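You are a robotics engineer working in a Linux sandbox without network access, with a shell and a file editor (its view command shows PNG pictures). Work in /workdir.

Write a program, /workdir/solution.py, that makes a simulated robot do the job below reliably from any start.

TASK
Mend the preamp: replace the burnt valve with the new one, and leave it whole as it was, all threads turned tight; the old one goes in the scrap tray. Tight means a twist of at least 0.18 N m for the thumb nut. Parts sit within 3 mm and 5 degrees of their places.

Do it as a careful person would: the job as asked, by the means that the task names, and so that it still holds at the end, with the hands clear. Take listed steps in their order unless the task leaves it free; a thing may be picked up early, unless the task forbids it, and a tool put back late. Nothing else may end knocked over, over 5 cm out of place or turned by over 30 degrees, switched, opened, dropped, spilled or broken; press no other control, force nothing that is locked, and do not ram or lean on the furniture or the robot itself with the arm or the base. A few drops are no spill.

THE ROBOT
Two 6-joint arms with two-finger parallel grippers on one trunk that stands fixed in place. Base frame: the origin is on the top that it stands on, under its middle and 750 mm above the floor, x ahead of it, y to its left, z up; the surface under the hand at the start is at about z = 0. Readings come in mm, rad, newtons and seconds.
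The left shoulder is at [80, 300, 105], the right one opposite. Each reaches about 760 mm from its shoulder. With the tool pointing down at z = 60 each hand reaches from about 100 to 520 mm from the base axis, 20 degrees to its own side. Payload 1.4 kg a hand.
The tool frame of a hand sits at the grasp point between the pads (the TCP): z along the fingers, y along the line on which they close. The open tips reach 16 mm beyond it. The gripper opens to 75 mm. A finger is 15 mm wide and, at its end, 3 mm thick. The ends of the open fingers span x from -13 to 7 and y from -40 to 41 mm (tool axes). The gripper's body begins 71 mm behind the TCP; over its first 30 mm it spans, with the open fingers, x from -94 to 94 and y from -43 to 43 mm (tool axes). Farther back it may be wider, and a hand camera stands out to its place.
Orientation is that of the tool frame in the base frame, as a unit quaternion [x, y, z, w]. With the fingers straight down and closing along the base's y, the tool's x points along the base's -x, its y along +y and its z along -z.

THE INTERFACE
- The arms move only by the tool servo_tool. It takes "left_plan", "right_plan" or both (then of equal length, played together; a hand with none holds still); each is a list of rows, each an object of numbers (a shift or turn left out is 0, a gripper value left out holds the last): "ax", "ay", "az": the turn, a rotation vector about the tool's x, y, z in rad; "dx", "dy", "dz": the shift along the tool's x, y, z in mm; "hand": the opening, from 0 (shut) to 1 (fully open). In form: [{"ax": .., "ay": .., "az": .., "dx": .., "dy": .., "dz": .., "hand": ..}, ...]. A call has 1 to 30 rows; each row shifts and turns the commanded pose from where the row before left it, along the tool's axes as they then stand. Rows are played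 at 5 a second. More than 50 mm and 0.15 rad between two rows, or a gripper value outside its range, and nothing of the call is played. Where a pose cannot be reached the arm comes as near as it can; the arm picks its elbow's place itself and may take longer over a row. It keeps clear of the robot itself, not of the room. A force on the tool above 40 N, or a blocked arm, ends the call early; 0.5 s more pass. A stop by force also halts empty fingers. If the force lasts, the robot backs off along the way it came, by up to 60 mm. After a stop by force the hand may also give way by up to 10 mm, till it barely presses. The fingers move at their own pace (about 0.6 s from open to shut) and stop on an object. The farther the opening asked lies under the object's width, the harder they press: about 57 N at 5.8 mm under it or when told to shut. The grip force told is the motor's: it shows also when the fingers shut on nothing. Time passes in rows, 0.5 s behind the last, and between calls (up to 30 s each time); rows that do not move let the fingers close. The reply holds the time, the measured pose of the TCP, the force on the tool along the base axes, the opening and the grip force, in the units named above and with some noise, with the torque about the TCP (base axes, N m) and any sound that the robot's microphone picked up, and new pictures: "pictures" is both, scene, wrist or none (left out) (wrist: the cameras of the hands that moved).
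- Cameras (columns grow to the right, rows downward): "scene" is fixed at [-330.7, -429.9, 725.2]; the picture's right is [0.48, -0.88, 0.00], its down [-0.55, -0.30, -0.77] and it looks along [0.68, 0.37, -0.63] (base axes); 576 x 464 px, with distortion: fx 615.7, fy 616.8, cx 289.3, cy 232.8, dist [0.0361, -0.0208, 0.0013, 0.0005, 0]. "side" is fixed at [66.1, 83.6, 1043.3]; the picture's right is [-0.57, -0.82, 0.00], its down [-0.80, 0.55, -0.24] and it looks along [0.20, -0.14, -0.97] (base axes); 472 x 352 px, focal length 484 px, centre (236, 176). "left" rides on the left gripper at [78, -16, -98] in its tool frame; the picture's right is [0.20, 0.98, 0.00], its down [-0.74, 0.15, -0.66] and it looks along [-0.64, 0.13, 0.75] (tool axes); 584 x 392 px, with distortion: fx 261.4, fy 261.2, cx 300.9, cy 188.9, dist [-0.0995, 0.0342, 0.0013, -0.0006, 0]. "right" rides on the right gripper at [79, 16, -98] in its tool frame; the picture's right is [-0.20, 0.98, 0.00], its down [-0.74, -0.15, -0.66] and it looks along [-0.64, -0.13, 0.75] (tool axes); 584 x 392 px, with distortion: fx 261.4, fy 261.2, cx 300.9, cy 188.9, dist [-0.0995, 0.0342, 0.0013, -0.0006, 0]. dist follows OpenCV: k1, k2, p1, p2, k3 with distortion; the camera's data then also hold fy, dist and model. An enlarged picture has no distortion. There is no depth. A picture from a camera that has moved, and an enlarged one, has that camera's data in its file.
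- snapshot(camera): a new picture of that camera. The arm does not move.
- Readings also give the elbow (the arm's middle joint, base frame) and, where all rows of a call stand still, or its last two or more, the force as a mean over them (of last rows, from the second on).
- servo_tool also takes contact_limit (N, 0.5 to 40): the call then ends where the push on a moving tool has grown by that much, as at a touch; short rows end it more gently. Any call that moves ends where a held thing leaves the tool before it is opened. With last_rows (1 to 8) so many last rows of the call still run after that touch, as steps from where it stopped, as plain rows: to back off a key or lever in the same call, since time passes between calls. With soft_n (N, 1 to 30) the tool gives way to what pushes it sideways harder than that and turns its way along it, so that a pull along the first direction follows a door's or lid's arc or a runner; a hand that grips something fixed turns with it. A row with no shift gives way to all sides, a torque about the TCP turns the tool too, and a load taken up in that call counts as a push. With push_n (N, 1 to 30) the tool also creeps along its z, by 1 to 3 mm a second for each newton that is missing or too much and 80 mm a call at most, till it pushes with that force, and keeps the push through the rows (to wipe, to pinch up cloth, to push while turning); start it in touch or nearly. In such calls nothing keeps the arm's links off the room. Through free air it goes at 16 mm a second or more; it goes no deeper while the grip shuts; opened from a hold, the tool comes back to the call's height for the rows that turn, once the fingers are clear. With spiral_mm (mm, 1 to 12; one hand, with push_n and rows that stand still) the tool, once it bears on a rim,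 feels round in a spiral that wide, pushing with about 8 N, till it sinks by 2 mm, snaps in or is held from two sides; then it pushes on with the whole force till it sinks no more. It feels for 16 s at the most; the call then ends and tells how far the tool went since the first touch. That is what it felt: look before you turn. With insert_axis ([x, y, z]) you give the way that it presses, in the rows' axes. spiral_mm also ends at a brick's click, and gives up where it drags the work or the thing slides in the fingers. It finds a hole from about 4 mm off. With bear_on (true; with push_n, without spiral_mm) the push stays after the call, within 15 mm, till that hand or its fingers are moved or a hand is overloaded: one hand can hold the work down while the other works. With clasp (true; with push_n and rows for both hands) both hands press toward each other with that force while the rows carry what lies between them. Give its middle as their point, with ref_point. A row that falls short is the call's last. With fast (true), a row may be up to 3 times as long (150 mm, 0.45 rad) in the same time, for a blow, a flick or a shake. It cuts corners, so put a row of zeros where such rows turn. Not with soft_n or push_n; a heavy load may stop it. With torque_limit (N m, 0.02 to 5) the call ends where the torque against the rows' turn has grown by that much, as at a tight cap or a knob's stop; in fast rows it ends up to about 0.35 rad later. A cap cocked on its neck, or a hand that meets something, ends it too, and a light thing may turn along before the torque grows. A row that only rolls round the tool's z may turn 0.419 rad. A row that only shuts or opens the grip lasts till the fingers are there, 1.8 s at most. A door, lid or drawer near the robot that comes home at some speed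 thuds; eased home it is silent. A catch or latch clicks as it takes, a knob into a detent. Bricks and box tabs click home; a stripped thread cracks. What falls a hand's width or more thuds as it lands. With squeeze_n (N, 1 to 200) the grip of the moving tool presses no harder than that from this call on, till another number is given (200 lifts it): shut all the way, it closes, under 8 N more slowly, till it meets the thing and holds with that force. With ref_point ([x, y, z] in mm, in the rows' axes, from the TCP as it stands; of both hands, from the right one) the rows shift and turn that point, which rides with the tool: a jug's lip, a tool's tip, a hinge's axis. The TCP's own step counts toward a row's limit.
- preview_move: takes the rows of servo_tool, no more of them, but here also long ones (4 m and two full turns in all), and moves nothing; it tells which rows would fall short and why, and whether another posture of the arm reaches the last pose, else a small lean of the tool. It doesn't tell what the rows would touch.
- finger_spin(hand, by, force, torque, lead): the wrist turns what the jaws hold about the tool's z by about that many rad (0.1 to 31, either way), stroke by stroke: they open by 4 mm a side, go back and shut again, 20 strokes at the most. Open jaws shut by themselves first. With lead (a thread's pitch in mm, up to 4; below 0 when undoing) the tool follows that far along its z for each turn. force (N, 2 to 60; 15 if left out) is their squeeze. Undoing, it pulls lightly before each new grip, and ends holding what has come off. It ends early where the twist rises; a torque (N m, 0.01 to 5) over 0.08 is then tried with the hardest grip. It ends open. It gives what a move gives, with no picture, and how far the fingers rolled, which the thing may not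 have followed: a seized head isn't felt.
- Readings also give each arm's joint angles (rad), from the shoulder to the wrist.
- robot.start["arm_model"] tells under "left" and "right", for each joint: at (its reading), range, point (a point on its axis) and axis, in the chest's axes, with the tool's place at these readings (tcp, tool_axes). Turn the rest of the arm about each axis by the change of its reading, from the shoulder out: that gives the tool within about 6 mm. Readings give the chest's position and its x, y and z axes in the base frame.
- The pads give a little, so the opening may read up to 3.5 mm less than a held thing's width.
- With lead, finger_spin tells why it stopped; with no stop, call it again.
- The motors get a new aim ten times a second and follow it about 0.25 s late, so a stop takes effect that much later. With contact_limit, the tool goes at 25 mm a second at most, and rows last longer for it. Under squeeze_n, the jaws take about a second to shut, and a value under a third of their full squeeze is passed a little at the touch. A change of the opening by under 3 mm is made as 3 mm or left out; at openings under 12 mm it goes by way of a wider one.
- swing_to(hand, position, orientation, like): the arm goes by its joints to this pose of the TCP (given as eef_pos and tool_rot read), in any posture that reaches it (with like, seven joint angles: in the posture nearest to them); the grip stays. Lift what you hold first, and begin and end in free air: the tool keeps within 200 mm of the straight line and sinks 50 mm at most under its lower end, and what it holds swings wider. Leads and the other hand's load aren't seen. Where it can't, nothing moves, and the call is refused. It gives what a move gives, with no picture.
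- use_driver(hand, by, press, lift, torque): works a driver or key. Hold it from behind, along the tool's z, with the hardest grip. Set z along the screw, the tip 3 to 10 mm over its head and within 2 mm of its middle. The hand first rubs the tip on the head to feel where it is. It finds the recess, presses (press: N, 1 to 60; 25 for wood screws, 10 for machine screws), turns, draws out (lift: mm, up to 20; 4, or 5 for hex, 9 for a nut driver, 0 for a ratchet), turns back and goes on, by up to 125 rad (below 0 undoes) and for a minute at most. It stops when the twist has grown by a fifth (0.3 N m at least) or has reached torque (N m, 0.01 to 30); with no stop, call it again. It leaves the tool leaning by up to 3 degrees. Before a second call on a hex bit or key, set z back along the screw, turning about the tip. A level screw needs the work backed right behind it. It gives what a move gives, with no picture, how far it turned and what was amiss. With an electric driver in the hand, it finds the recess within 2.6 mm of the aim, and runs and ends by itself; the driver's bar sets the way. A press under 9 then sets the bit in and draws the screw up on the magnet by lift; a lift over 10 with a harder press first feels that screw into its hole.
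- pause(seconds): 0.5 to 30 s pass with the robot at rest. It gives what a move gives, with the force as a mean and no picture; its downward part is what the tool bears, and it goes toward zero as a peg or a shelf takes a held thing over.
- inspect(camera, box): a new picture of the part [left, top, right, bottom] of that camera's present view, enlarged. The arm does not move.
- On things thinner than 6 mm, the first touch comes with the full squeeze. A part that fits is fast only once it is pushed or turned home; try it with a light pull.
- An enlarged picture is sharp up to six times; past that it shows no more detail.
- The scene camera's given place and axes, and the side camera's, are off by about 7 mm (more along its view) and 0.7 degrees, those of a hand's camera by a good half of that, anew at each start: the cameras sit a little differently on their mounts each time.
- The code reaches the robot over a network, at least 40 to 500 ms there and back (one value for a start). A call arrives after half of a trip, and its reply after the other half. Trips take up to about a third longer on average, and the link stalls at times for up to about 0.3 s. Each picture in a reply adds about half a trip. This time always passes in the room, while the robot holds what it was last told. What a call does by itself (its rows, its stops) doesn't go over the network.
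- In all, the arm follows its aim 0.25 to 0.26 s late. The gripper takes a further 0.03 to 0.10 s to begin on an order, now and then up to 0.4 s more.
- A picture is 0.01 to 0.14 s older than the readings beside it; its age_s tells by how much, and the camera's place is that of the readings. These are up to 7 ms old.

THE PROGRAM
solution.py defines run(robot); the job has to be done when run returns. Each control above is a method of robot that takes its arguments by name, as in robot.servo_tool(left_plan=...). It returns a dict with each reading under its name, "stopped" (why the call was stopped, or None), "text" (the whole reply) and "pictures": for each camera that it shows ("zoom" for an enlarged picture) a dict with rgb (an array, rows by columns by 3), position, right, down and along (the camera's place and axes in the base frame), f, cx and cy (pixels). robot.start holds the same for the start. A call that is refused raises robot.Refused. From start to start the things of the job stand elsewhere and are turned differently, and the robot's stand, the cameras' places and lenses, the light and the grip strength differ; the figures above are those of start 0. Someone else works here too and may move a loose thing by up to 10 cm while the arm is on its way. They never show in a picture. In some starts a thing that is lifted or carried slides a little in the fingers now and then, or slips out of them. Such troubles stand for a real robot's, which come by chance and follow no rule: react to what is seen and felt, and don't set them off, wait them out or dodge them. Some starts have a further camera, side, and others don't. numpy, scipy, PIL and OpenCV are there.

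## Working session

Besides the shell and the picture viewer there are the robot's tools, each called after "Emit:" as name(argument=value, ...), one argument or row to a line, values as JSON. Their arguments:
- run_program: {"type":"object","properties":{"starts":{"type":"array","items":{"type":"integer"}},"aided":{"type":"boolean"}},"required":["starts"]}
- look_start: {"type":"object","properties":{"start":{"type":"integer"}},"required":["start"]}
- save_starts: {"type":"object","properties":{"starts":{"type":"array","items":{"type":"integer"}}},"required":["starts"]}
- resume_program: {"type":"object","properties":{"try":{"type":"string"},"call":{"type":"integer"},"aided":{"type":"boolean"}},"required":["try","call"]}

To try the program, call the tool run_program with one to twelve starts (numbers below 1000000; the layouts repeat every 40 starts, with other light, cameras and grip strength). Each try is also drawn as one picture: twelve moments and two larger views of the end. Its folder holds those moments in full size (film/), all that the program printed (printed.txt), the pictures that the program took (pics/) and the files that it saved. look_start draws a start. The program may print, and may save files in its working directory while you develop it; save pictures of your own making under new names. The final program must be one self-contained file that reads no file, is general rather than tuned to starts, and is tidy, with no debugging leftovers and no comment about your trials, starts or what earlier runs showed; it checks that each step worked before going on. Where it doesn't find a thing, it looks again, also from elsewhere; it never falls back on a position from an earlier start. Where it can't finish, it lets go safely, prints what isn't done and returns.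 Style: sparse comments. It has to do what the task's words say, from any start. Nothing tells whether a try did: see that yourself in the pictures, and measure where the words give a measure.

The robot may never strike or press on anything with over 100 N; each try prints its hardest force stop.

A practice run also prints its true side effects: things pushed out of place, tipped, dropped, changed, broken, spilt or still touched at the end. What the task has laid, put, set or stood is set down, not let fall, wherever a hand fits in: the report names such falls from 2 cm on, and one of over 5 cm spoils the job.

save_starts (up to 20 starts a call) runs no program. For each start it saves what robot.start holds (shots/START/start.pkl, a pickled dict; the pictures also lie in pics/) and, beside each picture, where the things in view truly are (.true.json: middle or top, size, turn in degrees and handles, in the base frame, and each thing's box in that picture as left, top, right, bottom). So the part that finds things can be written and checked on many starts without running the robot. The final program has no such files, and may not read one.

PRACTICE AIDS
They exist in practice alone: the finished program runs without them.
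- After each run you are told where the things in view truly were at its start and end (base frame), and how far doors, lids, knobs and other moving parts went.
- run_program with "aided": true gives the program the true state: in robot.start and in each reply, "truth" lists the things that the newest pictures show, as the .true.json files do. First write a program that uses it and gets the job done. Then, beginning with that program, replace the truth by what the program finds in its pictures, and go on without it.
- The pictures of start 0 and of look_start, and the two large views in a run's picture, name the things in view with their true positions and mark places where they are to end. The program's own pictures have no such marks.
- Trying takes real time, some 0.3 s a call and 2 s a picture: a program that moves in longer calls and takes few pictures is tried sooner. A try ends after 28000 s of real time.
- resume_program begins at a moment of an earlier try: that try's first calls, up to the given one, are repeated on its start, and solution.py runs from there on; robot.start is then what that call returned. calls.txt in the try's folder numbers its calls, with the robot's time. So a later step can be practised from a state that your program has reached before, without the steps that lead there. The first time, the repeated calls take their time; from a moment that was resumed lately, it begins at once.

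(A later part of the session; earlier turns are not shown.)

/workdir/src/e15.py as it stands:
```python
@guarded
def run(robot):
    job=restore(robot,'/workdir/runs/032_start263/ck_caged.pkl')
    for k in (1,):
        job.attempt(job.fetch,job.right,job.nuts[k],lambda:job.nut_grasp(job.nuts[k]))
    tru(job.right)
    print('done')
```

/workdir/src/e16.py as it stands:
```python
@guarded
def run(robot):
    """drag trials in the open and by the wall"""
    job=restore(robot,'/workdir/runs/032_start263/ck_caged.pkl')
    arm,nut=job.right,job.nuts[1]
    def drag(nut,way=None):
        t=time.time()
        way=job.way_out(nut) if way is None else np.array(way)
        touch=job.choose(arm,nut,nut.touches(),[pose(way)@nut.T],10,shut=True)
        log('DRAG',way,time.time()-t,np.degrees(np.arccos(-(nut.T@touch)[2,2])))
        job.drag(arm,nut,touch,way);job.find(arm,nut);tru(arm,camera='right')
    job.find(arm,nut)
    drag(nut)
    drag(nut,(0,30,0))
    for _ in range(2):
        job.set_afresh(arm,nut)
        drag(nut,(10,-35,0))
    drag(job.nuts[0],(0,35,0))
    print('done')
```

```bash
cd /workdir && sed -n 245,560p src/j1.py
```

```text
        return pic

    def seek(self, arm, thing, near):
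        """Search the present view for a large thing on the table, round this pose."""
        pic = arm.masked(arm.picture(), self.load(arm))
        outline = self.outline(thing, screened=False)
        found = self.scan(arm, pic, outline, near, thing.turns, 3)
        good = self.accept(arm, thing, found)
        note(pic, thing.name, found.T, outline)  #D
        log('seek', thing.name, arm.side, pic.index, '%.2f' % found.share, found.count, good and thing.T[:3, 3], good and np.degrees(yaw_of(thing.T)), 'off', np.degrees(arm.offset))  #D
        return good

    def borne(self, thing):
        """A test whether a pose leaves a round part resting on something. The holder's wood can pass for a nut."""
        solids, wood = self.others(thing, self.tray, *self.load(self.busy)) + TABLE, [Placed(HOLDER[0], self.holder.T)]

        def test(T):
            P = apply(T, thing.points)
            return abs(clearance(P, solids)) < 8 and (isinstance(thing, Valve) or clearance(P, wood) > 5)

        return test

    def identify(self, arm, thing, p):
        """Look closely along the line of sight to p for a round part, in every way that it can lie."""
        pic = arm.masked(self.close_up(arm, p, thing.zoom), self.twins(thing))
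        camera, borne = arm.camera, self.borne(thing)
        eye, fits = camera[:3, 3], [(Fit(inv(camera) @ pose(p), 0.0, 0), pose(p))]
        for T in (up(rest, level) for rest in thing.rests(thing.spacing) for level in LEVELS):
            sight = (p - eye) * (apply(T, thing.waist) - eye)[2] / (p - eye)[2]
            T = pose((eye + sight) * (1, 1, 0)) @ T
            outline = shape(thing.details, self.others(thing, self.tray, frame=T))
            T = search(pic, camera, outline, [T], 1, 3.0)[0]
            if borne(T):
                found = fit(pic, outline, inv(camera) @ T, 15, (4, 4, 10), thing.pivot(T), (10, 8, 6, 4, 3, 2, 2))
                if found.count > max(40, thing.plenty * found.share) and thing.coloured(pic, found.T):
                    fits.append((found, T))
        found, T = max(fits, key=lambda f: f[0].count * f[0].share)
        note(pic, thing.name, found.T, shape(thing.details))  #D
        log('identify', thing.name, pic.index, '%.2f' % found.share, found.count, apply(camera @ found.T, thing.waist), 'tilt %.0f' % np.degrees(np.arccos(np.clip(T[2, 2], -1, 1))), 'next', max(['%.2f/%d' % (f.share, f.count) for f, U in fits if U[:3, 2] @ T[:3, 2] < 0.7] + ['']))  #D
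        return found, T

    def seek_round(self, arm, thing, near):
        """Search the present view for a round part, and go closer to one that shows poorly."""
        pic = arm.masked(self.see(arm, self.preamp, 24) or arm.picture(), self.twins(thing))
        ray, borne = lambda T: unit(apply(T, thing.waist) - arm.camera[:3, 3]), self.borne(thing)
        poses = [pose((*near[:2, 3], level)) @ T for T in thing.rests(2 * thing.spacing) for level in LEVELS]
        poses = filter(borne, search(pic, arm.camera, shape(thing.solids), poses, 5, 4.0))
        fits = [(Fit(None, 0.0, 0), None)]
        for T in distinct(poses, 5, lambda T, U: norm(ray(T) - ray(U)) > 0.1):
            if fits[-1][0].share < 0.8:
                fits.append(self.identify(arm, thing, apply(T, thing.waist)))
        found, T = max(fits, key=lambda f: f[0].share)
        if found.share < 0.42:
            return False
        if found.share < 0.8:
            seen = arm.camera @ found.T
            self.travel(arm, self.vantage(arm, thing, apply(seen, thing.points), 0.92))
            found, T = self.identify(arm, thing, apply(seen, thing.waist))
        return self.accept_round(arm, thing, found, T)

    def seek_cage(self, arm, cage, near):
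        """Search the present view for the cage, on the table or fallen back on to the preamp."""
        pic, outline = arm.masked(arm.picture()), shape(CAGE)
        found = max((self.scan(arm, pic, outline, up(near, z), cage.turns, 3) for z in (0, 45, 100)),
                    key=lambda f: f.count * f.share)
        T = arm.camera @ found.T
        note(pic, cage.name, found.T, outline)  #D
        log('seek cage', pic.index, '%.2f' % found.share, found.count, T[:3, 3], np.degrees(turn_of(T)))  #D
        if found.share < 0.8 or found.count < 60 or T[2, 3] < -10:
            return False
        if apply(T, cage.points)[:, 2].max() < 93:
            return self.accept(arm, cage, found)
        cage.put(self.preamp, T)
        pic = self.see(arm, self.preamp, 24, [cage])
        return bool(pic) and self.measure(arm, pic, cage, 8, 6) > 0.7

    def vantage(self, arm, thing, cloud, steep=0.75):
        """A pose of the hand, high over everything, from which its camera has a good view of these points."""
        blind, body = arm.masked(arm.lens, self.load(arm)), self.body(arm, arm.width)
        height = max(165, 140 + body[:, 2].max())
        views = np.array([hand_pose((x, y, height), arm.bearing((x, y, 0)) + rad(yaw), rad(lean))
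                          for x in range(110, 391, 35) for y in np.arange(-420, 100, 40) * arm.mirror[1]
                          for yaw in range(-60, 61, 20) for lean in (5, 20)])
        cameras = views @ arm.mount
        eyes, clouds = np.broadcast_arrays(cameras[:, None, :3, 3], cloud)
        P = (clouds - eyes) @ cameras[:, :3, :3]
        shown = blind.shows(blind.project(P), 15) & (P[..., 2] > 50)
        if isinstance(thing, Round):
            shown &= ~blocked(clouds, eyes, self.others(thing, self.tray, *self.load(arm)))
        merits = (shown * np.minimum(unit(eyes - clouds)[..., 2], steep)).mean(1)
        merits -= [norm((view - arm.tool)[:3, 3]) / 1200 + norm(turn_of(inv(view) @ arm.tool)) / 25 for view in views]
        for k in self.ranked(-merits, 0.03):
            if clearance(apply(views[k], body), ROBOT) > 30 and arm.shortfall(views[k]) < 2:
                log('vantage', views[k][:3, 3], np.degrees(yaw_of(views[k] @ pose(turn=Y * np.pi))), merits[k])  #D
                return views[k]
        raise Trouble('there is no place to look from')

    def hunt(self, arm, thing):
        """Look for a thing from above, from one place after another; returns whether it is found."""
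        seek, cloud = self.seek_cage if thing is self.cage else self.seek, thing.points
        last = upright(thing.T if thing.let_go_at is None else thing.let_go_at)
        if isinstance(thing, Round):
            seek, cloud = self.seek_round, np.mgrid[-45:46:15, -45:46:15, 10:47:36].reshape(3, -1).T
        for x, y in ((0, 0), (-80, 0), (0, 80), (80, 0), (0, -80), (-110, 110), (110, 110), (110, -110), (-110, -110)):
            near = pose((x, y, -last[2, 3])) @ last
            self.travel(arm, self.vantage(arm, thing, apply(near, cloud)))
            if seek(arm, thing, near):
                thing.lost = False
                return True
        return False

    def fallen_back(self, arm, valve):
        """Whether a valve has dropped into the holder or into the free socket."""
        was = valve.T
        for base, at in ((self.holder, pose(Z * 20)), (self.preamp, pose(SOCKETS[self.burnt] + 2 * Z))):
            valve.put(base, base.T @ at)
            if norm((valve.T - was)[:2, 3]) < 45 and self.see(arm, base, 24, [valve]):
                pic = self.close_up(arm, apply(valve.T, 20 * Z))
                if self.measure(arm, pic, valve, (0.5, 0.5, 2), (1, 1, 0.1)) > 0.6:
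                    valve.at, valve.lost = at, False
                    return True
        valve.put(None, was)
        return False

    def find(self, arm, thing):
        if not (isinstance(thing, Valve) and self.fallen_back(arm, thing) or self.hunt(arm, thing)):
            raise Stuck(f'the {thing.name} cannot be found')

    def measure(self, arm, pic, thing, mm, deg):
        """Measure how a thing sits on the one below it, which this picture has just placed."""
        found = match(pic, self.outline(thing), inv(arm.camera) @ thing.T, mm, deg)
        share = found.share * (found.count > 15)
        if share > 0.55:
            thing.put(thing.on, arm.camera @ found.T)
        note(pic, thing.name, found.T, self.outline(thing))  #D
        log('measure', thing.name, pic.index, '%.2f' % found.share, found.count, thing.at[:3, 3], np.degrees(turn_of(thing.at)))  #D
        return share

    def close_up(self, arm, P, zoom=2):
        return arm.masked(arm.picture(arm.box(apply(inv(arm.camera), P), zoom)))

    def in_hand(self, arm, thing):
        """Measure how a held thing sits between the fingers; it may have slid."""
        middle = apply(thing.T, thing.points.mean(0))
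        pic = arm.masked(arm.picture()) if thing is self.cage else self.close_up(arm, middle)
        valves = self.others(thing, self.preamp, self.holder, self.tray, self.cage, frame=arm.tool)
        outline = shape([Placed(solid, thing.at) for solid in thing.solids], valves)
        found = match(pic, outline, inv(arm.mount), (1.5, 1, 1.5), (1.5, 2, 1.5), 10)
        reach = 10  #D
        if found.share < 0.75:
            slid = match(pic, outline, inv(arm.mount), (6, 1, 6), (1.5, 10, 1.5), 64)
            found = slid if slid.share > max(0.66, found.share + 0.15) else found
            reach = 64 if found is slid else 11  #D
        if found.share > 0.5:
            thing.at = arm.mount @ found.T @ thing.at
        note(pic, thing.name, found.T, outline)  #D
        log('in hand', thing.name, pic.index, reach, '%.2f' % found.share, found.count, inv(thing.at)[:3, 3], 'axis', np.degrees(thing.at[:2, 2]))  #D

    # ------------------------------------------------------------ moving

    def load(self, bearer):
        return [t for t in self.things if t.on is bearer]

    def body(self, arm, opening):
        return np.vstack([arm.points(opening)] + [apply(t.at, t.points) for t in self.load(arm)])

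    def travel(self, arm, goal, opening=None):
        """Go to a pose, as low over the things between as is safe, once the other arm is out of the way."""
        if arm is not self.busy:
            self.withdraw(self.busy)
            self.busy = arm
        start, obstacles = arm.tool, self.others(*self.load(arm)) + ROBOT + TABLE
        points = self.body(arm, max(arm.width, opening or 0))
        if clearance(apply(goal, points), obstacles) < -2:
            raise Trouble(f'there is no room for the {arm.side} hand')
        middle = arm.forward((arm.q + arm.solve(goal, arm.zero)) / 2 + arm.offset)
        middle[:3, 3] = (start[:3, 3] + goal[:3, 3]) / 2
        ways = []
        for height in np.arange(min(start[2, 3], goal[2, 3], 214), 215, 10):
            way = [up(T, max(0, height - T[2, 3])) for T in (start, middle, goal)]
            swept = np.array([apply(arm.forward(q + arm.offset), points) for q in arm.route(way, 12, since=way[0])])
            ways.append((clearance(swept, obstacles).min(), way))
            if ways[-1][0] > 14:
                break
        way = max(ways, key=lambda w: w[0])[1]
        gap = max(w[0] for w in ways)  #D
        log('travel', arm.side, goal[:3, 3], 'height %.0f gap %.0f' % (way[1][2, 3], gap))  #D
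        arm.move(*way, goal, opening=opening)

    def withdraw(self, arm):
        home = hand_pose(np.array([270, -345, 160]) * arm.mirror, rad(-12) * arm.mirror[1])
        if norm((home - arm.tool)[:3, 3]) > 20:
            self.travel(arm, home)

    def choose(self, arm, thing, grasps, places=(), limit=10, shut=False):
        """The grasp, in the thing's frame, with the best reach and room here and at those places, or None."""
        obstacles, points = self.others(thing), arm.points(0 if shut else thing.opening)

        def cost(T, grasp):
            P = apply(T @ grasp, points)
            P[:, 2] = np.maximum(P[:, 2], apply(T, thing.points)[:, 2].min() + 10)
            cramped = max(0, 9 - clearance(P, obstacles), 8 - clearance(P, ROBOT) / 2)
            total = cramped + arm.shortfall(T @ grasp) if cramped < limit else cramped
            return total + 100 * (total >= limit)

        costs = np.array([[cost(T, grasp) for T in (thing.T, *places)] for grasp in grasps])
        hands = thing.T @ np.array(grasps)
        eyes = (hands @ arm.mount)[:, :3, 3]
        unseen = blocked(*np.broadcast_arrays(apply(thing.T, thing.waist), eyes), obstacles) * (thing.on is None)
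        askew = np.array(grasps)[:, 2, 2]
        tried = np.array([sum(norm((hand - T) * (30, 30, 30, 1)) < 14 for T in self.failed) for hand in hands])
        order = np.linspace(0, 1.5, len(grasps))
        best = self.ranked(costs.sum(1) + 3 * unseen + 4 * askew + 4 * tried + order, 0.15)[0]
        log('choose', best, costs[best].round(1))  #D
        return grasps[best] if costs[best].max() < limit else None

    def take(self, arm, thing, grasp):
        """Come down on a thing from above and shut the fingers on it."""
        base = thing.on or thing
        if grasp is None:
            base.lost = True
            raise Trouble(f'the hand cannot get at the {thing.name}')
        self.failed.append(thing.T @ grasp)
        self.travel(arm, thing.over(thing.T @ grasp, 22), thing.opening)
        self.look(arm, base, 24)
        self.failed[-1] = thing.T @ grasp
        arm.move(thing.over(thing.T @ grasp, 22))
        arm.move(thing.T @ grasp, step=8)
        self.see(arm, base)
        if arm.settle(thing.T @ grasp, 1.2) > 7:
            raise Trouble(f'the hand does not get down to the {thing.name}')
        arm.grip(0, thing.squeeze)
        if abs(arm.width - thing.width) > 4:
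            base.lost = True
            raise Trouble(f'the {thing.name} does not come between the fingers')
        arm.holds, self.failed = thing.width, []
        thing.put(arm, thing.T)
        self.in_hand(arm, thing)

    def release(self, arm, thing, on, opening):
        """Ease the push, open the fingers and go up clear of the thing."""
        hand = arm.tool
        arm.move(hand, free=False)
        thing.put(on, upright(thing.T) if thing.T[2, 2] > 0.9 else thing.T)
        arm.grip(opening)
        arm.move(thing.over(hand, 14), step=8)

    def spot(self, arm, thing):
        """A free place on the table for the held thing, best one where the hand can come for it again."""
        hand = thing.setting()
        axis = (hand @ thing.at)[:3, 2]
        again = hand_pose(hand[:3, 3], 0, -np.sign(axis[0]) * STEEPEST * (axis[2] < 0.9))
        grid = [(x, y, a) for x in range(90, 345, 15) for y in np.arange(-210, 150, 15) * arm.mirror[1]
                for a in range(-90, 91, 30)]
        places = [pose((x, y, 0), Z * (arm.bearing((x, y, 0)) + rad(a))) for x, y, a in grid]
        for hands in ([hand, again], [hand]) if isinstance(thing, Round) else [[hand]]:
            points = np.vstack([apply(T, self.body(arm, thing.opening)[::2]) for T in hands])
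            gaps = clearance(np.array([apply(T, points) for T in places]), self.others(thing) + ROBOT)
            costs = [norm(np.subtract(p, thing.berth)) + 0.3 * abs(a) for *p, a in grid] - 8 * np.minimum(gaps, 32)
            for k in self.ranked(costs, 25):
                if gaps[k] > 8 and all(arm.shortfall(up(places[k] @ T, z)) < 0.5 for T in hands for z in (-15, 45)):
                    log('spot', thing.name, places[k][:2, 3], np.degrees(yaw_of(places[k])), 'gap', gaps[k])  #D
                    return places[k]
        raise Trouble(f'there is no free place for the {thing.name}')

    def set_down(self, arm, thing, place):
        self.travel(arm, up(place @ thing.setting(), 30))
        self.in_hand(arm, thing)
        hand = place @ thing.setting()
        arm.move(up(hand, 8), step=6)
        arm.lower(hand, (7, 15), 3.5)
        self.release(arm, thing, None, thing.opening)

    def park(self, arm, thing):
        """Set the held thing down: the new valve in its holder if it can be, else on the table."""
        if not (thing is self.new and self.stand_in_holder(arm)):
            self.set_down(arm, thing, self.spot(arm, thing))
            self.see(arm, thing)

    def way_out(self, thing):
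        """The level shift that brings a loose part most into the open without taking it over an edge."""
        obstacles, P = self.others(thing) + ROBOT, apply(thing.T, thing.points)
        below = np.r_[P[:, :2].mean(0), P[:, 2].min() - 9]
        ways = np.vstack([22 * COMPASS, 45 * COMPASS])
        room = sum(clearance(P + 22 * Z + share * ways[:, None], obstacles) for share in (0.25, 0.5, 1))
        borne = clearance(below + ways[:, None], obstacles + TABLE) < -5
        return ways[self.ranked(-room - 100 * borne, 3)[0]]

    def drag(self, arm, thing, touch, way):
        """Rest the shut fingertips on a part and slide it."""
        arm.grip(0)
        self.travel(arm, up(thing.T @ touch, 25))
        self.look(arm, thing, 24)
        arm.move(up(thing.T @ touch, 20), up(thing.T @ touch, 8), step=6)
        arm.settle(up(thing.T @ touch, 8), 1.5, 2)
        hand = arm.lower(thing.T @ touch, (7, 12, 17), 5.5)
        arm.move(pose(way) @ hand, step=3, free=False)
        thing.put(None, pose(way) @ thing.T)
        arm.move(up(arm.tool, 30), step=6, free=False)

    def means(self, thing, arms):
        """An arm and its grasp on a round part; for want of room, its touch on it and the way to slide it."""
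        for limit in (5, 10):
            for arm in arms:
                grasp = self.choose(arm, thing, thing.holds(arm, (0, 20, -20, 40, -40)), limit=limit)
                if grasp is not None:
                    return arm, grasp, None
            for arm in arms if thing.on is None else ():
                way = self.way_out(thing)
                touch = self.choose(arm, thing, thing.touches(), [pose(way) @ thing.T], limit, shut=True)
                if touch is not None:
                    return arm, touch, way
        (thing.on or thing).lost = True
        raise Trouble(f'the hands cannot get at the {thing.name}')

    def set_afresh(self, arm, thing):
```

```bash
cd /workdir && sed -n 558,865p src/j1.py
```

```text
        raise Trouble(f'the hands cannot get at the {thing.name}')

    def set_afresh(self, arm, thing):
        """Move a round part out into the open, and nearer to upright if it isn't."""
        def step():
            if not isinstance(thing.on, Arm):
                taker, grasp, way = self.means(thing, (arm, self.left if arm is self.right else self.right))
                if taker is not self.busy:
                    self.find(taker, thing)
                    taker, grasp, way = self.means(thing, [taker])
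                if way is not None:
                    return self.drag(taker, thing, grasp, way)
                self.take(taker, thing, grasp)
                taker.move(up(taker.tool, 30), step=5)
            self.park(thing.on, thing)

        self.attempt(step)
        if thing.on is None:
            self.find(self.busy, thing)
        tru(self.busy, camera=self.busy.side)  #D

    def fetch(self, arm, thing, choice):
        """Lift a round part by the grasp that choice gives; while it gives none, set the part down afresh."""
        for _ in range(9):
            grasp = choice()
            if grasp is not None:
                self.take(arm, thing, grasp)
                return arm.move(up(arm.tool, SPIGOT + 20), step=4)
            self.set_afresh(arm, thing)
        raise Stuck(f'the {thing.name} cannot be taken the right way')

    def align(self, arm, thing, base, at):
        """Hold a thing at this pose in the frame of another, as the camera sees the two."""
        for _ in range(4):
            self.look(arm, base)
            self.in_hand(arm, thing)
            goal = base.T @ at
            off = inv(goal) @ thing.T
            log('align', off[:3, 3], np.degrees(turn_of(off)))  #D
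            if norm(off[:2, 3]) < 0.7 and abs(off[2, 3]) < 2 and norm(turn_of(off)) < rad(1.2):
                break
            arm.move(goal @ inv(thing.at), step=4, point=thing.at[:3, 3])
            arm.settle(goal @ inv(thing.at), 0.6, 3, thing.at[:3, 3])

    def feel_in(self, arm, thing, T, twist):
        """Lower a thing to where it first meets its seat and feel round until it sinks in."""
        drift = np.zeros(3)
        for r in (0, 2, 3.5, 5):
            ring = [(r * np.cos(a), r * np.sin(a), np.sin(2 * a)) for a in np.arange(0, 2 * np.pi, 2 / r)] if r else []
            arm.move(*[T @ pose(np.array([x, y, -6.5]) - drift, Z * twist * s) @ inv(thing.at)
                       for x, y, s in ring + [(0, 0, 0)]], step=2, free=False, point=thing.at[:3, 3])
            off = (inv(T) @ thing.T)[:3, 3]
            log('feel', r, off)  #D
            if off[2] < -4:
                return True
            drift += np.clip(off, -4, 4) * (0.7, 0.7, 0)
        return False

    def insert(self, arm, thing, base, at, twist):
        """Bring a thing just over this pose in the frame of another, where it meets its seat, and get it started."""
        for _ in range(4):
            arm.move(base.T @ up(at, 5) @ inv(thing.at), step=4, point=thing.at[:3, 3])
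            self.align(arm, thing, base, up(at, 5))
            if self.feel_in(arm, thing, base.T @ at, twist):
                return
        self.back_off(arm)
        if base is self.preamp:
            self.park(arm, thing)
        raise Trouble(f'the {thing.name} does not go in')

    # ------------------------------------------------------------ the nuts

    def roll_range(self, k):
        """The widest arc of bearings, up to 200 degrees, over which the hand can stand upright on a stud."""
        p = apply(self.preamp.T, STUDS[k] + Z * (NUT_GRIP + 7))
        yaws = self.right.bearing(p) + rad(np.arange(-110, 111, 10))
        short = np.array([self.right.shortfall(hand_pose(p, yaw)) for yaw in yaws])
        _, i, j = max((j - i - 1.2 * short[i:j + 1].max() ** 2, i, j)
                      for i in range(len(yaws)) for j in range(i + 6, min(i + 21, len(yaws))))
        log('range', np.degrees(yaws[[i, j]]), short[i:j + 1].max())  #D
        return yaws[i], yaws[j]

    def on_stud(self, k, z, yaw):
        """The hand's pose on a nut that stands z above its seat."""
        return hand_pose(apply(self.preamp.T, STUDS[k] + Z * (z + NUT_GRIP)), yaw)

    def arc(self, k, z, a, b):
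        return [self.on_stud(k, z, yaw) for yaw in np.linspace(a, b, int(abs(b - a) / 0.3) + 2)[1:]]

    def nut_height(self, k):
        arm, nut = self.right, self.nuts[k]
        pic = self.see(arm, self.preamp, without=[nut])
        if pic:
            self.measure(arm, pic, nut, (0.5, 0.5, 4), (1, 1, 0.1))
        nut.at = pose(STUDS[k] + Z * (nut.at[2, 3] - STUDS[k][2]))
        return nut.at[2, 3] - STUDS[k][2]

    def straddle(self, k, yaw):
        """Put the open fingers round a nut on its stud; returns the nut's height."""
        arm = self.right
        self.travel(arm, self.on_stud(k, 30, yaw), 44)
        self.look(arm, self.preamp, 24)
        z = max(0, self.nut_height(k))
        arm.move(self.on_stud(k, 30, yaw), self.on_stud(k, z, yaw), step=6)
        return z

    def unscrew(self, k):
        arm, nut = self.right, self.nuts[k]
        first, last = self.roll_range(k)
        gain = PITCH * (last - first) / (2 * np.pi)
        z = self.straddle(k, first)
        for stroke in range(int(2 * THREAD / gain)):
            if stroke % 4 == 0:
                z = np.clip(self.nut_height(k), max(0, z - 1), z + 1)
                arm.move(self.on_stud(k, z, first))
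            start = arm.tool[2, 3] + gain
            z += gain
            nut.at = pose(STUDS[k] + Z * z)
            arm.move(*self.arc(k, z, first, last), self.on_stud(k, z + 6, last), turn=0.4, opening=0,
                     fast=stroke > 0, free=False)
            log('stroke', stroke, '%.1f' % z, 'rise %.1f' % (arm.tool[2, 3] - start), (inv(self.preamp.T) @ arm.tool)[:3, 3])  #D
            if arm.tool[2, 3] - start > 3.2:
                arm.move(self.on_stud(k, z + 11, last), step=3, free=False)
                if arm.tool[2, 3] - start > 7:
                    break
            arm.move(self.on_stud(k, z, last), free=False)
            arm.move(*self.arc(k, z, last, first), turn=0.4, opening=44, fast=True)
        else:
            raise Trouble('a nut does not come off')
        nut.on, nut.at, arm.holds = arm, inv(hand_pose(Z * NUT_GRIP, 0)), nut.width
        arm.move(self.on_stud(k, STUD_TIP + 14, last), step=5)
        self.in_hand(arm, nut)

    def remove_nut(self, k):
        nut = self.nuts[k]
        if nut.on is self.preamp:
            self.unscrew(k)
        if nut.on is self.right:
            self.park(self.right, nut)
        elif nut.heights.min() > 15:
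            self.set_afresh(self.right, nut)

    def bare_stud(self, k):
        """Where a stud stands in the preamp's frame, measured on the stud itself if it shows."""
        arm, T = self.right, self.preamp.T @ pose(STUDS[k])
        pic = arm.masked(self.close_up(arm, T[:3, 3]), self.load(arm))
        found = match(pic, shape(STUD), inv(arm.camera) @ T, (1.5, 1.5, 0.1), 0.1, 16)
        shift = (inv(T) @ arm.camera @ found.T)[:3, 3]
        note(pic, 'stud', found.T, shape(STUD))  #D
        log('stud', pic.index, '%.2f' % found.share, found.count, shift)  #D
        return STUDS[k] + shift * (found.share > 0.75 and found.count > 9 and norm(shift) < 4)

    def start_nut(self, k):
        """Put the held nut on its stud, turn it a stroke and try it with a light pull."""
        arm, nut = self.right, self.nuts[k]
        first, last = self.roll_range(k)
        stud, last = STUDS[k], last - (last - first) * 0.1 * (self.troubles % 3)
        nut.at = nut.at @ pose(turn=Z * hand_yaw(inv(nut.at)))
        at = lambda z, yaw: pose(stud + Z * z, Z * (yaw - yaw_of(self.preamp.T)))
        hand = lambda z, yaw: self.preamp.T @ at(z, yaw) @ inv(nut.at)
        self.travel(arm, hand(STUD_TIP + 28, last))
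        self.look(arm, self.preamp, 24)
        self.in_hand(arm, nut)
        stud = self.bare_stud(k)
        arm.move(hand(STUD_TIP + 18, last), point=nut.at[:3, 3])
        self.insert(arm, nut, self.preamp, at(STUD_TIP, last), rad(6))
        arm.move(hand(THREAD - 3, last), step=2, free=False)
        arm.move(*[hand(THREAD - 3, yaw) for yaw in np.linspace(last, first, 14)], turn=0.15, free=False)
        low = arm.tool[2, 3]
        log('nut at', (inv(self.preamp.T) @ nut.T)[:3, 3])  #D
        arm.move(hand((inv(self.preamp.T) @ nut.T)[2, 3] - STUDS[k][2] + 8, first), step=2, free=False)
        log('pull', arm.tool[2, 3] - low)  #D
        if arm.tool[2, 3] - low > 5:
            raise Trouble('a nut does not take the thread')
        arm.move(hand(THREAD, first), step=3, free=False)
        nut.on, nut.at = self.preamp, pose(STUDS[k] + Z * (THREAD - 0.5))
        arm.grip(44)

    def tighten(self, k, z, yaw):
        """Turn a nut on in small steps; returns whether it bears the twist of a tight one."""
        arm = self.right
        arm.grip(0)
        twists = [0]
        for turn in range(2, 46, 3):
            arm.move(self.on_stud(k, z, yaw - rad(turn)), free=False)
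            twists.append(arm.read('ft_torque')[2])
            if min(twists[-2:]) > TIGHT or abs(arm.width - self.nuts[k].width) > 3:
                break
        log('tighten', np.array(twists))  #D
        arm.move(arm.tool, free=False)
        arm.grip(44)
        return min(twists[-2:]) > TIGHT

    def run_down(self, k):
        arm, nut = self.right, self.nuts[k]
        first, last = self.roll_range(k)
        gain = PITCH * (last - first) / (2 * np.pi)
        z = nut.at[2, 3] - STUDS[k][2]
        if norm((self.on_stud(k, z, first) - arm.tool)[:3, 3]) > 6:
            z = self.straddle(k, last)
        yaw, stiff = hand_yaw(arm.tool), False
        for _ in range(int(3 * THREAD / gain)):
            middle = (first + last) / 2
            arm.move(*self.arc(k, z, middle + wrap(yaw - middle), last), turn=0.4, opening=44, fast=True)
            z = max(0, np.clip(self.nut_height(k), z - 1, z + 1))
            arm.move(self.on_stud(k, z, last))
            if stiff and self.tighten(k, z, last):
                break
            if not stiff:
                nut.at = pose(STUDS[k] + Z * max(0, z - gain))
                reply = arm.move(*self.arc(k, z - gain, last, first), turn=0.4 if z > 1.5 else 0.14, opening=0,
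                                 fast=z > 1.5, torque_limit=0.2, free=False)
                arm.move(arm.tool, free=False)
                z = max(0, z - gain)
                log('stroke', '%.1f' % z, (inv(self.preamp.T) @ arm.tool)[:3, 3], reply['cut'])  #D
            stiff = not stiff and (reply['cut'] or arm.read('ft_torque')[2] > 0.2)
            yaw = hand_yaw(arm.tool)
        else:
            raise Trouble('a nut does not get tight')
        arm.move(up(arm.tool, 32), step=8)
        if self.nut_height(k) > 2:
            raise Trouble('a nut is tight but not down on the cage')

    def nut_grasp(self, nut):
        """The best grasp from straight above on a loose nut, if it stands."""
        p = apply(nut.T, Z * NUT_GRIP)
        hands = [hand_pose(p, self.right.bearing(p) + rad(a)) for a in sorted(range(-90, 91, 15), key=abs)]
        return self.choose(self.right, nut, [inv(nut.T) @ hand for hand in hands]) if nut.stands else None

    def refit_nut(self, k):
        arm, nut = self.right, self.nuts[k]
        if nut.on is None:
            self.fetch(arm, nut, lambda: self.nut_grasp(nut))
        if nut.on is arm:
            self.start_nut(k)
        self.run_down(k)

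    # ------------------------------------------------------------ the cage

    def take_cage(self):
        arm, cage, seat = self.right, self.cage, self.preamp.T @ pose(CAGE_AT)
        grasps = [hand_pose((0, 0, 46), yaw, rad(lean)) for lean in (6, 9, 12, 15, 18) for yaw in (np.pi, 0)]
        self.take(arm, cage, self.choose(arm, cage, grasps, [seat, up(seat, 100)]))

    def over_preamp(self, z):
        return self.preamp.T @ pose(CAGE_AT + Z * z) @ inv(self.cage.at)

    def lift_cage(self):
        arm, cage = self.right, self.cage
        perched, above = cage.on is self.preamp, upright(up(cage.at, CAGE_AT[2] + 102 - cage.at[2, 3]))
        self.take_cage()
        arm.move(up(arm.tool, 18), step=3, free=False)
        if perched:
            self.in_hand(arm, cage)
            self.see(arm, self.preamp)
            arm.move(self.preamp.T @ above @ inv(cage.at), step=8, point=cage.at[:3, 3])
            self.in_hand(arm, cage)

    def remove_cage(self):
        if self.cage.on is self.preamp:
            self.lift_cage()
        if self.cage.on is self.right:
            self.park(self.right, self.cage)

    def lower_cage(self):
        arm, cage = self.right, self.cage
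        self.find(arm, self.preamp)
        self.travel(arm, self.over_preamp(106))
        self.in_hand(arm, cage)
        arm.settle(self.over_preamp(102), 2, point=cage.at[:3, 3])
        for z in (80, 58):
            arm.move(self.over_preamp(z), step=4, free=False, point=cage.at[:3, 3])
            if (inv(self.over_preamp(z)) @ arm.tool)[2, 3] < -6:
                raise Trouble('the cage does not go down over the valves')
        self.see(arm, self.preamp)
        self.in_hand(arm, cage)
        self.insert(arm, cage, self.preamp, pose(CAGE_AT + Z * 15.5), rad(1.5))

    def seat_cage(self, vigour):
        """The studs have shoulders: work the cage to and fro until its holes are down over them."""
        arm, cage = self.right, self.cage
        arm.move(self.over_preamp(0), step=2.5, free=False)
        self.see(arm, self.preamp)
        for r in vigour * np.array([2.0, 4.0]):
            ring = [pose(CAGE_AT + (r * np.cos(a), r * np.sin(a), -2), Z * rad(0.6) * r * np.sin(3 * a))
                    for a in np.arange(18) * 0.35]
            arm.move(*[self.preamp.T @ T @ inv(cage.at) for T in ring], self.over_preamp(-2), free=False)
            log('cage at', (inv(self.preamp.T) @ cage.T)[:3, 3])  #D
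        self.release(arm, cage, self.preamp, OPEN)
        self.measure(arm, self.look(arm, self.preamp, without=[cage]), cage, 3, 3)
        ends = apply(cage.at, (STUDS - CAGE_AT) * X)[:, 2] - CAGE_AT[2]
        log('cage ends', ends)  #D
        return ends.max() < 1.5

    def refit_cage(self):
        arm, cage = self.right, self.cage
        for vigour in (1, 1.5, 0.7, 2):
            if cage.on is self.preamp and norm(cage.at[:3, 3] - CAGE_AT) < 8:
                self.take_cage()
            else:
                if cage.on is not arm:
                    self.lift_cage()
                self.lower_cage()
            if self.seat_cage(vigour):
                cage.at = pose(np.r_[cage.at[:2, 3], CAGE_AT[2]], Z * yaw_of(cage.at))
                return
        raise Trouble('the cage does not sit down on the chassis')
```

```bash
cd /workdir && cat src/a1.py; cat ed.py; grep -n "drag\|way_out\|means" t_rec.py fake.py src/e12.py src/e15.py src/e16.py
```

```text
# ---------------------------------------------------------------- the arms

# A finger's outline in the tool frame, with the jaws shut; the left hand is the mirror image.
FINGERS = np.array([
    [[5.6, -23.7, -69.9], [7.0, -22.2, -49.8], [7.3, -6.7, -13.2], [7.2, -2.1, 13.0],
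     [6.5, 0.1, 14.7], [-5.9, 0.5, 13.1], [-45.0, -1.5, -30.4]],
    [[6.3, 25.7, -62.1], [6.6, 25.5, -54.9], [6.6, 7.9, -12.9], [6.4, 3.2, 13.6],
     [6.0, 0.6, 16.5], [-8.6, 0.0, 10.3], [-45.0, 2.2, -30.3]]])
FINGER_EDGES = ((1, 2), (2, 3), (3, 5), (5, 6), (2, 6), (1, 6), (4, 7), (6, 8), (5, 7))
RAILS = np.array([[[6.6, -11.5, -64.6], [6.6, -5.5, -64.6]], [[-0.7, 6.0, -71.2], [-0.5, 24.0, -71.3]]])
MOUNTS = {'right': pose([78.6, 16.3, -98.3], rad([-29.51, -36.24, 96.81])),
          'left': pose([78.6, -16.3, -98.7], rad([-34.34, -27.98, 74.72]))}
OPEN = 75.0
TIP = 15.0
STICTION = rad([0.4, 0.8, 0.8, 0.5, 0.5, 0.6])
LAG = rad([0.28, 0.6, 0.62, 0.4, 0.38, 0.45])
STIFFNESS = np.array([80.0, 80, 80, 10, 10, 10])
SHAKE = (1.5, -1.35, 1.2, -1.05, 0.95, -0.85, 0.75, -0.65, 0.55, -0.45, 0.3, 0)


class Trouble(Exception):
    """A step has gone wrong and may be tried again."""


class Stuck(Exception):
    """The job cannot be finished."""


def hand_pose(p, yaw, lean=0.0):
    """Fingers down at p, the camera looking along yaw; the fingers lean toward that bearing."""
    return pose(p, Z * yaw) @ pose(turn=-Y * lean) @ pose(turn=Y * np.pi)


def hand_yaw(T):
    return yaw_of(T @ pose(turn=Y * np.pi))


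def blend(A, B, share):
    out = A @ pose(turn=turn_of(inv(A) @ B) * share)
    out[:3, 3] = A[:3, 3] + (B[:3, 3] - A[:3, 3]) * share
    return out


class Arm:
    def __init__(self, robot, side, readings):
        self.robot, self.side, self.readings = robot, side, readings
        model, chest = robot.start['arm_model'][side], np.array(robot.start['chest position'])
        self.used = [i for i, axis in enumerate(model['axis']) if norm(axis) > 0.5]
        self.zero = np.array(model['at'])[self.used]
        self.low, self.high = (np.array(model['range'])[self.used] + rad([1.2, -1.2])).T
        # Past these angles the arm would meet the camera mast or fold on to its own shoulder.
        self.low[0], self.high[0], self.high[2] = rad([-84, 84, 143])
        self.pivots = np.array(model['point'])[self.used] + chest
        self.axes = unit(np.array(model['axis'])[self.used])
        self.home = frame(model['tool_axes'], np.array(model['tcp']) + chest)
        self.mirror = np.array([1, 1 if side == 'right' else -1, 1])
        self.mount, self.lens = MOUNTS[side], Picture(robot.start['pictures'][side])
        self.offset = np.zeros(6)
        self.aim, self.holds, self.hemmed, self.sightings = self.q, 0.0, False, []

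    def read(self, name):
        return np.array(self.readings[f'{self.side}_{name}'])

    q = property(lambda self: self.read('joint angles')[self.used])
    width = property(lambda self: float(self.read('width')))
    tool = T = property(lambda self: self.forward(self.q + self.offset))
    camera = property(lambda self: self.tool @ self.mount)

    def chain(self, q):
        T, points, axes = np.eye(4), [], []
        for point, axis, angle in zip(self.pivots, self.axes, q - self.zero):
            points.append(apply(T, point))
            axes.append(T[:3, :3] @ axis)
            T = T @ pose(point, axis * angle) @ pose(-point)
        return T @ self.home, np.array(points), np.array(axes)

    def forward(self, q):
        return self.chain(q)[0]

    def solve(self, T, near=None, point=(0, 0, 0)):
        """Motor angles for the true pose T. At a joint's end the point keeps its place and the tool leans."""
        q = np.clip(self.aim if near is None else near, self.low, self.high)
        for _ in range(40):
            now, points, axes = self.chain(q + self.offset)
            p = apply(now, point)
            miss = np.r_[apply(T, point) - p, 25 * turn_of(T @ inv(now))]
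            J = np.vstack([np.cross(axes, p - points).T, 25 * axes.T])
            free = np.ones(6, bool)
            for _ in range(3):
                step = np.linalg.solve((J * free).T @ (J * free) + 2 * np.eye(6), (J * free).T @ miss)
                free &= ~(((q <= self.low) & (step < 0)) | ((q >= self.high) & (step > 0)))
            before, q = q, np.clip(q + step * min(1, 0.35 / (np.abs(step).max() + 1e-12)), self.low, self.high)
            if np.abs(q - before).max() < 2e-5:
                break
        return q

    def shortfall(self, T):
        """How far the arm stays from T, in degrees plus mm; a wrist too near the other shoulder adds to that."""
        tool, joints, _ = self.chain(self.solve(T, self.zero) + self.offset)
        room = min(norm((joint - self.pivots[1] * (1, -1, 1))[:2]) for joint in joints[3:])
        return np.degrees(norm(turn_of(inv(T) @ tool))) + norm((T - tool)[:3, 3]) + max(0, 135 - room)

    def call(self, name, **options):
        try:
            reply = getattr(self.robot, name)(**options)
        except self.robot.Refused as why:
            self.aim = self.q
            raise Trouble(f'the robot refuses a call ({why})') from why
        self.readings.update({k: v for k, v in reply.items() if k.startswith(('left_', 'right_'))})
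        return reply

    def play(self, aims, opening=None, **options):
        """Lead the motors' aim through these joint angles, after setting the jaws; returns the last reply."""
        rows = [] if opening is None else [{'hand': float(np.clip(opening / OPEN, 0, 1))}]
        T, pace = self.forward(self.aim), 3 if options.get('fast') else 1
        for q in aims:
            goal = self.forward(q)
            whole = inv(T) @ goal
            n = int(max(norm(whole[:3, 3]) / 48, norm(turn_of(whole)) / 0.146) / pace) + 1
            for after in [blend(T, goal, k / n) for k in range(1, n)] + [goal]:
                step, T = inv(T) @ after, after
                rows.append(dict(zip(('dx', 'dy', 'dz', 'ax', 'ay', 'az'),
                                     np.r_[step[:3, 3], turn_of(step)].tolist())))
            self.aim = q
        if opening:
            self.holds = 0.0
        for k in range(0, len(rows), 30):
            reply = self.call('servo_tool', **{f'{self.side}_plan': rows[k:k + 30]}, **options)
            self.hemmed = 'out of reach' in reply['text']
            reply['cut'] = bool(reply['stopped']) or self.hemmed
            if reply['cut']:
                self.aim = self.q
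                break
        if self.holds and reply['stopped']:
            self.call('pause', seconds=1)
        if self.width < self.holds - 8:
            self.holds = 0.0
            raise Trouble('a thing slipped out of the fingers')
        if reply['cut'] and 'torque_limit' not in options:
            raise Trouble(f'the {self.side} arm is stopped on its way')
        return reply

    def route(self, poses, step=30.0, turn=0.13, point=(0, 0, 0), since=None):
        """Joint angles along straight lines through these true poses."""
        q, T, out = self.q, self.tool if since is None else since, []
        for goal in poses:
            whole = inv(T) @ goal
            n = int(max(norm(whole[:3, 3]) / step, norm(turn_of(whole)) / turn)) + 1
            for k in range(1, n + 1):
                q = self.solve(blend(T, goal, k / n), q, point)
                out.append(q)
            T = goal
        return out

    def led(self, path):
        """The aims that make the motors follow this path despite their friction."""
        out, before, lead = [], self.q, np.clip((self.aim - self.q) / LAG, -1, 1)
        for q in path:
            lead = np.clip(lead + (q - before) / rad(0.1), -1, 1)
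            out.append(np.clip(q + lead * LAG, self.low - rad(0.9), self.high + rad(0.9)))
            before = q
        return out

    def move(self, *poses, step=30.0, turn=0.13, point=(0, 0, 0), free=True, **options):
        """Follow the poses. In free air, what the joints miss is put down to their sag."""
        path = self.route(poses, step, turn, point)
        reply = self.play(self.led(path), **options)
        if free and not reply['cut']:
            log('miss %.1f' % norm((self.forward(path[-1] + self.offset) - self.tool)[:3, 3]))  #D
            if norm((self.forward(path[-1] + self.offset) - self.tool)[:3, 3]) > 18:
                raise Trouble(f'the {self.side} hand is held up by something')
            self.aim = self.aim + 0.35 * np.clip(self.q - path[-1], -STICTION, STICTION)
        return reply

    def lower(self, T, depths, short):
        """Aim ever deeper under T until the hand is held up that much short; returns the last aim."""
        for depth in depths:
            aim = pose(-depth * Z) @ T
            self.move(aim, step=2.5, free=False)
            if self.tool[2, 3] > aim[2, 3] + short:
                break
        return aim

    def press(self, T, force):
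        """Hold the pose, bear straight down with about this force and ease off again."""
        q = self.solve(T, self.q)
        tool, points, axes = self.chain(q + self.offset)
        push = -np.cross(axes, tool[:3, 3] - points)[:, 2] * force / 1000 / STIFFNESS
        shares = (0, 0.2, 0.4, 0.55, 0.7, 0.8, 0.9, 1, 1, 1, 1, 0.8, 0.6, 0.4, 0.2, 0.1)
        return self.play([np.clip(q + push * share, self.low, self.high) for share in shares])

    def settle(self, T, within=0.8, tries=4, point=(0, 0, 0)):
        """Shake the joints down on to T, making up for sag but not for an obstacle; returns the distance left."""
        goal, before, sag = self.solve(T, point=point), np.inf, 0
        for _ in range(tries):
            self.play([np.clip(goal + STICTION * a * (1, 1, -1, 1, 1, 1), self.low - rad(0.9),
                               self.high + rad(0.9)) for a in SHAKE])
            miss = norm(apply(self.tool, point) - apply(self.forward(goal + self.offset), point))
            log('settle %.1f' % miss)  #D
            if miss < within:
                break
            if miss > max(3, 0.75 * before):
                self.aim = self.aim - sag
                break
            before, sag = miss, (0.9 if miss > 2 else 0.5) * (self.q - goal)
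            self.aim = self.aim + sag
        return miss

    def grip(self, opening, squeeze=200):
        return self.play([], opening, squeeze_n=squeeze)

    def bearing(self, p):
        return np.arctan2(*(np.array(p) - self.pivots[0])[1::-1])

    def box(self, P, zoom):
        """The part of the picture, smaller by zoom, around a point in the camera's frame."""
        half = self.lens.size / zoom / 2
        centre = np.clip(self.lens.project(np.array(P)), half, self.lens.size - half)
        return np.r_[centre - half, centre + half]

    def fingers(self):
        return (FINGERS + np.array([-1, 1])[:, None, None] * Y * self.width / 2) * self.mirror

    def points(self, opening):
        """Points all over the hand, in the tool frame."""
        parts = [Box((-94, -43, -101), (94, 43, -71), ANY).points(), Box((-50, -62, -75), (10, 62, -66), ANY).points()]
        for finger, side in zip(FINGERS, (-1, 1)):
            corners = np.vstack([finger, [[7, 0, -66], [-45, 0, -66]]]) + side * Y * opening / 2
            parts += [np.linspace(corners[i], corners[j], 7) for i, j in FINGER_EDGES]
        return np.vstack(parts) * self.mirror

    def picture(self, box=None):
        if box is None:
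            reply = self.robot.snapshot(camera=self.side)
        else:
            reply = self.robot.inspect(camera=self.side, box=[int(v) for v in box])
        return Picture(next(iter(reply['pictures'].values())))

    def masked(self, pic, things=()):
        """Mark where the hand and these things hide the view."""
        parts = [np.array([[7, -62, -64], [7, 40, -64], [0, 62, -70], [25, 62, -100], [25, -62, -100]]) * self.mirror]
        for finger in self.fingers():
            y = finger[4, 1]
            root = [[7, y, -13], [7, y, -70], [-45, y, -70], [6, finger[0, 1], -72]]
            parts += [np.vstack([finger[2:], root[:1]]), np.vstack([finger[[0, 1, 2, 6]], root])]
        pic.hidden[:] = 0
        for points in parts + [apply(inv(self.tool) @ thing.T, thing.points) for thing in things]:
            pic.hide(apply(inv(self.mount), points))
        return pic

    def find_camera(self):
        """Measure how the camera sits on its mount from the outline of the open fingers, if that shows."""
        parts = [line(a, b, a - 20 * Z, DARK, 1.2) for a, b in RAILS * self.mirror]
        for finger in self.fingers():
            parts += [line(a, b, finger.mean(0), DARK, 2.2) for a, b in zip(finger, finger[1:])]
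        rows = np.vstack(parts)
        pic, stated = self.picture(), inv(MOUNTS[self.side])
        starts = []
        for depth in (-7, 0, 7):
            for T in shifted(pic, lambda eye: rows, pose(Z * depth) @ stated, 20, 2):
                starts.append(pose(apply(T, (0, 0, -25)) - apply(stated, (0, 0, -25))) @ stated)
        best = max((fit(pic, lambda eye: rows, stated, 12, 0.8, pose(MOUNTS[self.side][:3, 3]),
                        (10, 8, 6, 4, 3, 2, 2), T) for T in starts), key=lambda f: f.count)
        if best.share > 0.7:
            self.mount = inv(best.T)
        return best.share > 0.7

    def calibrate(self, name, seen):
        """Find the joints' offsets that make all views of the things on the table agree."""
        if any(name == known and np.abs(q - self.q).max() < 0.08 for known, q, _ in self.sightings[-1:]):
            return
        self.sightings = self.sightings[-13:] + [(name, self.q, self.mount @ seen)]

        def misses(degrees):
            out, before = [degrees / (1, 1, 1, 4, 4, 4)], {}
            for known, q, S in self.sightings:
                tool = self.forward(q + rad(degrees))
                yaw = yaw_of(tool @ S)
                p = tool[:3, 3] - apply(pose(turn=Z * yaw), inv(S)[:3, 3])
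                out.append(np.r_[(tool @ S)[:2, 2] / rad(0.8), p[2] / 2])
                if known in before:
                    was, turned = before[known]
                    out.append(np.r_[(p - was)[:2] / 2.5, wrap(yaw - turned, np.pi / 2) / rad(0.6)])
                before[known] = p, yaw
            return np.concatenate(out)

        rough = least_squares(misses, np.degrees(self.offset), loss='soft_l1', max_nfev=8).x
        self.offset = rad(least_squares(misses, rough, loss='cauchy', f_scale=2, max_nfev=6).x)

    def level(self, seen):
        """Correct the joints' offsets by a thing that stands upright on the table; returns where it stands."""
        loose = np.array([1.0, 1.0, 1.0, 2.0, 1.5, 1.0])
        for _ in range(3):
            T, points, axes = self.chain(self.q + self.offset)
            thing = T @ self.mount @ seen
            miss = np.r_[np.cross(thing[:3, 2], Z)[:2], -thing[2, 3]]
            J = np.vstack([axes[:, :2].T, np.cross(axes, thing[:3, 3] - points)[:, 2]]) * loose
            self.offset = self.offset + loose * (np.linalg.pinv(J) @ miss)
        return self.camera @ seen
def sub(path,*pairs):
    s=open(path).read()
    for a,b in zip(pairs[::2],pairs[1::2]):
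        assert s.count(a)==1,(s.count(a),a)
        s=s.replace(a,b)
    open(path,'w').write(s)
def between(path,a,b,new):
    s=open(path).read();i=s.index(a);j=s.index(b,i+1) if b else len(s)
    open(path,'w').write(s[:i]+new+s[j:])
t_rec.py:15:_drag=Job.drag
t_rec.py:16:def drag(s,arm,*a): SEQ.append(arm.side[0]+'D');_drag(s,arm,*a)
t_rec.py:17:Job.drag=drag
src/e16.py:3:    """drag trials in the open and by the wall"""
src/e16.py:6:    def drag(nut,way=None):
src/e16.py:8:        way=job.way_out(nut) if way is None else np.array(way)
src/e16.py:11:        job.drag(arm,nut,touch,way);job.find(arm,nut);tru(arm,camera='right')
src/e16.py:13:    drag(nut)
src/e16.py:14:    drag(nut,(0,30,0))
src/e16.py:17:        drag(nut,(10,-35,0))
src/e16.py:18:    drag(job.nuts[0],(0,35,0))
```

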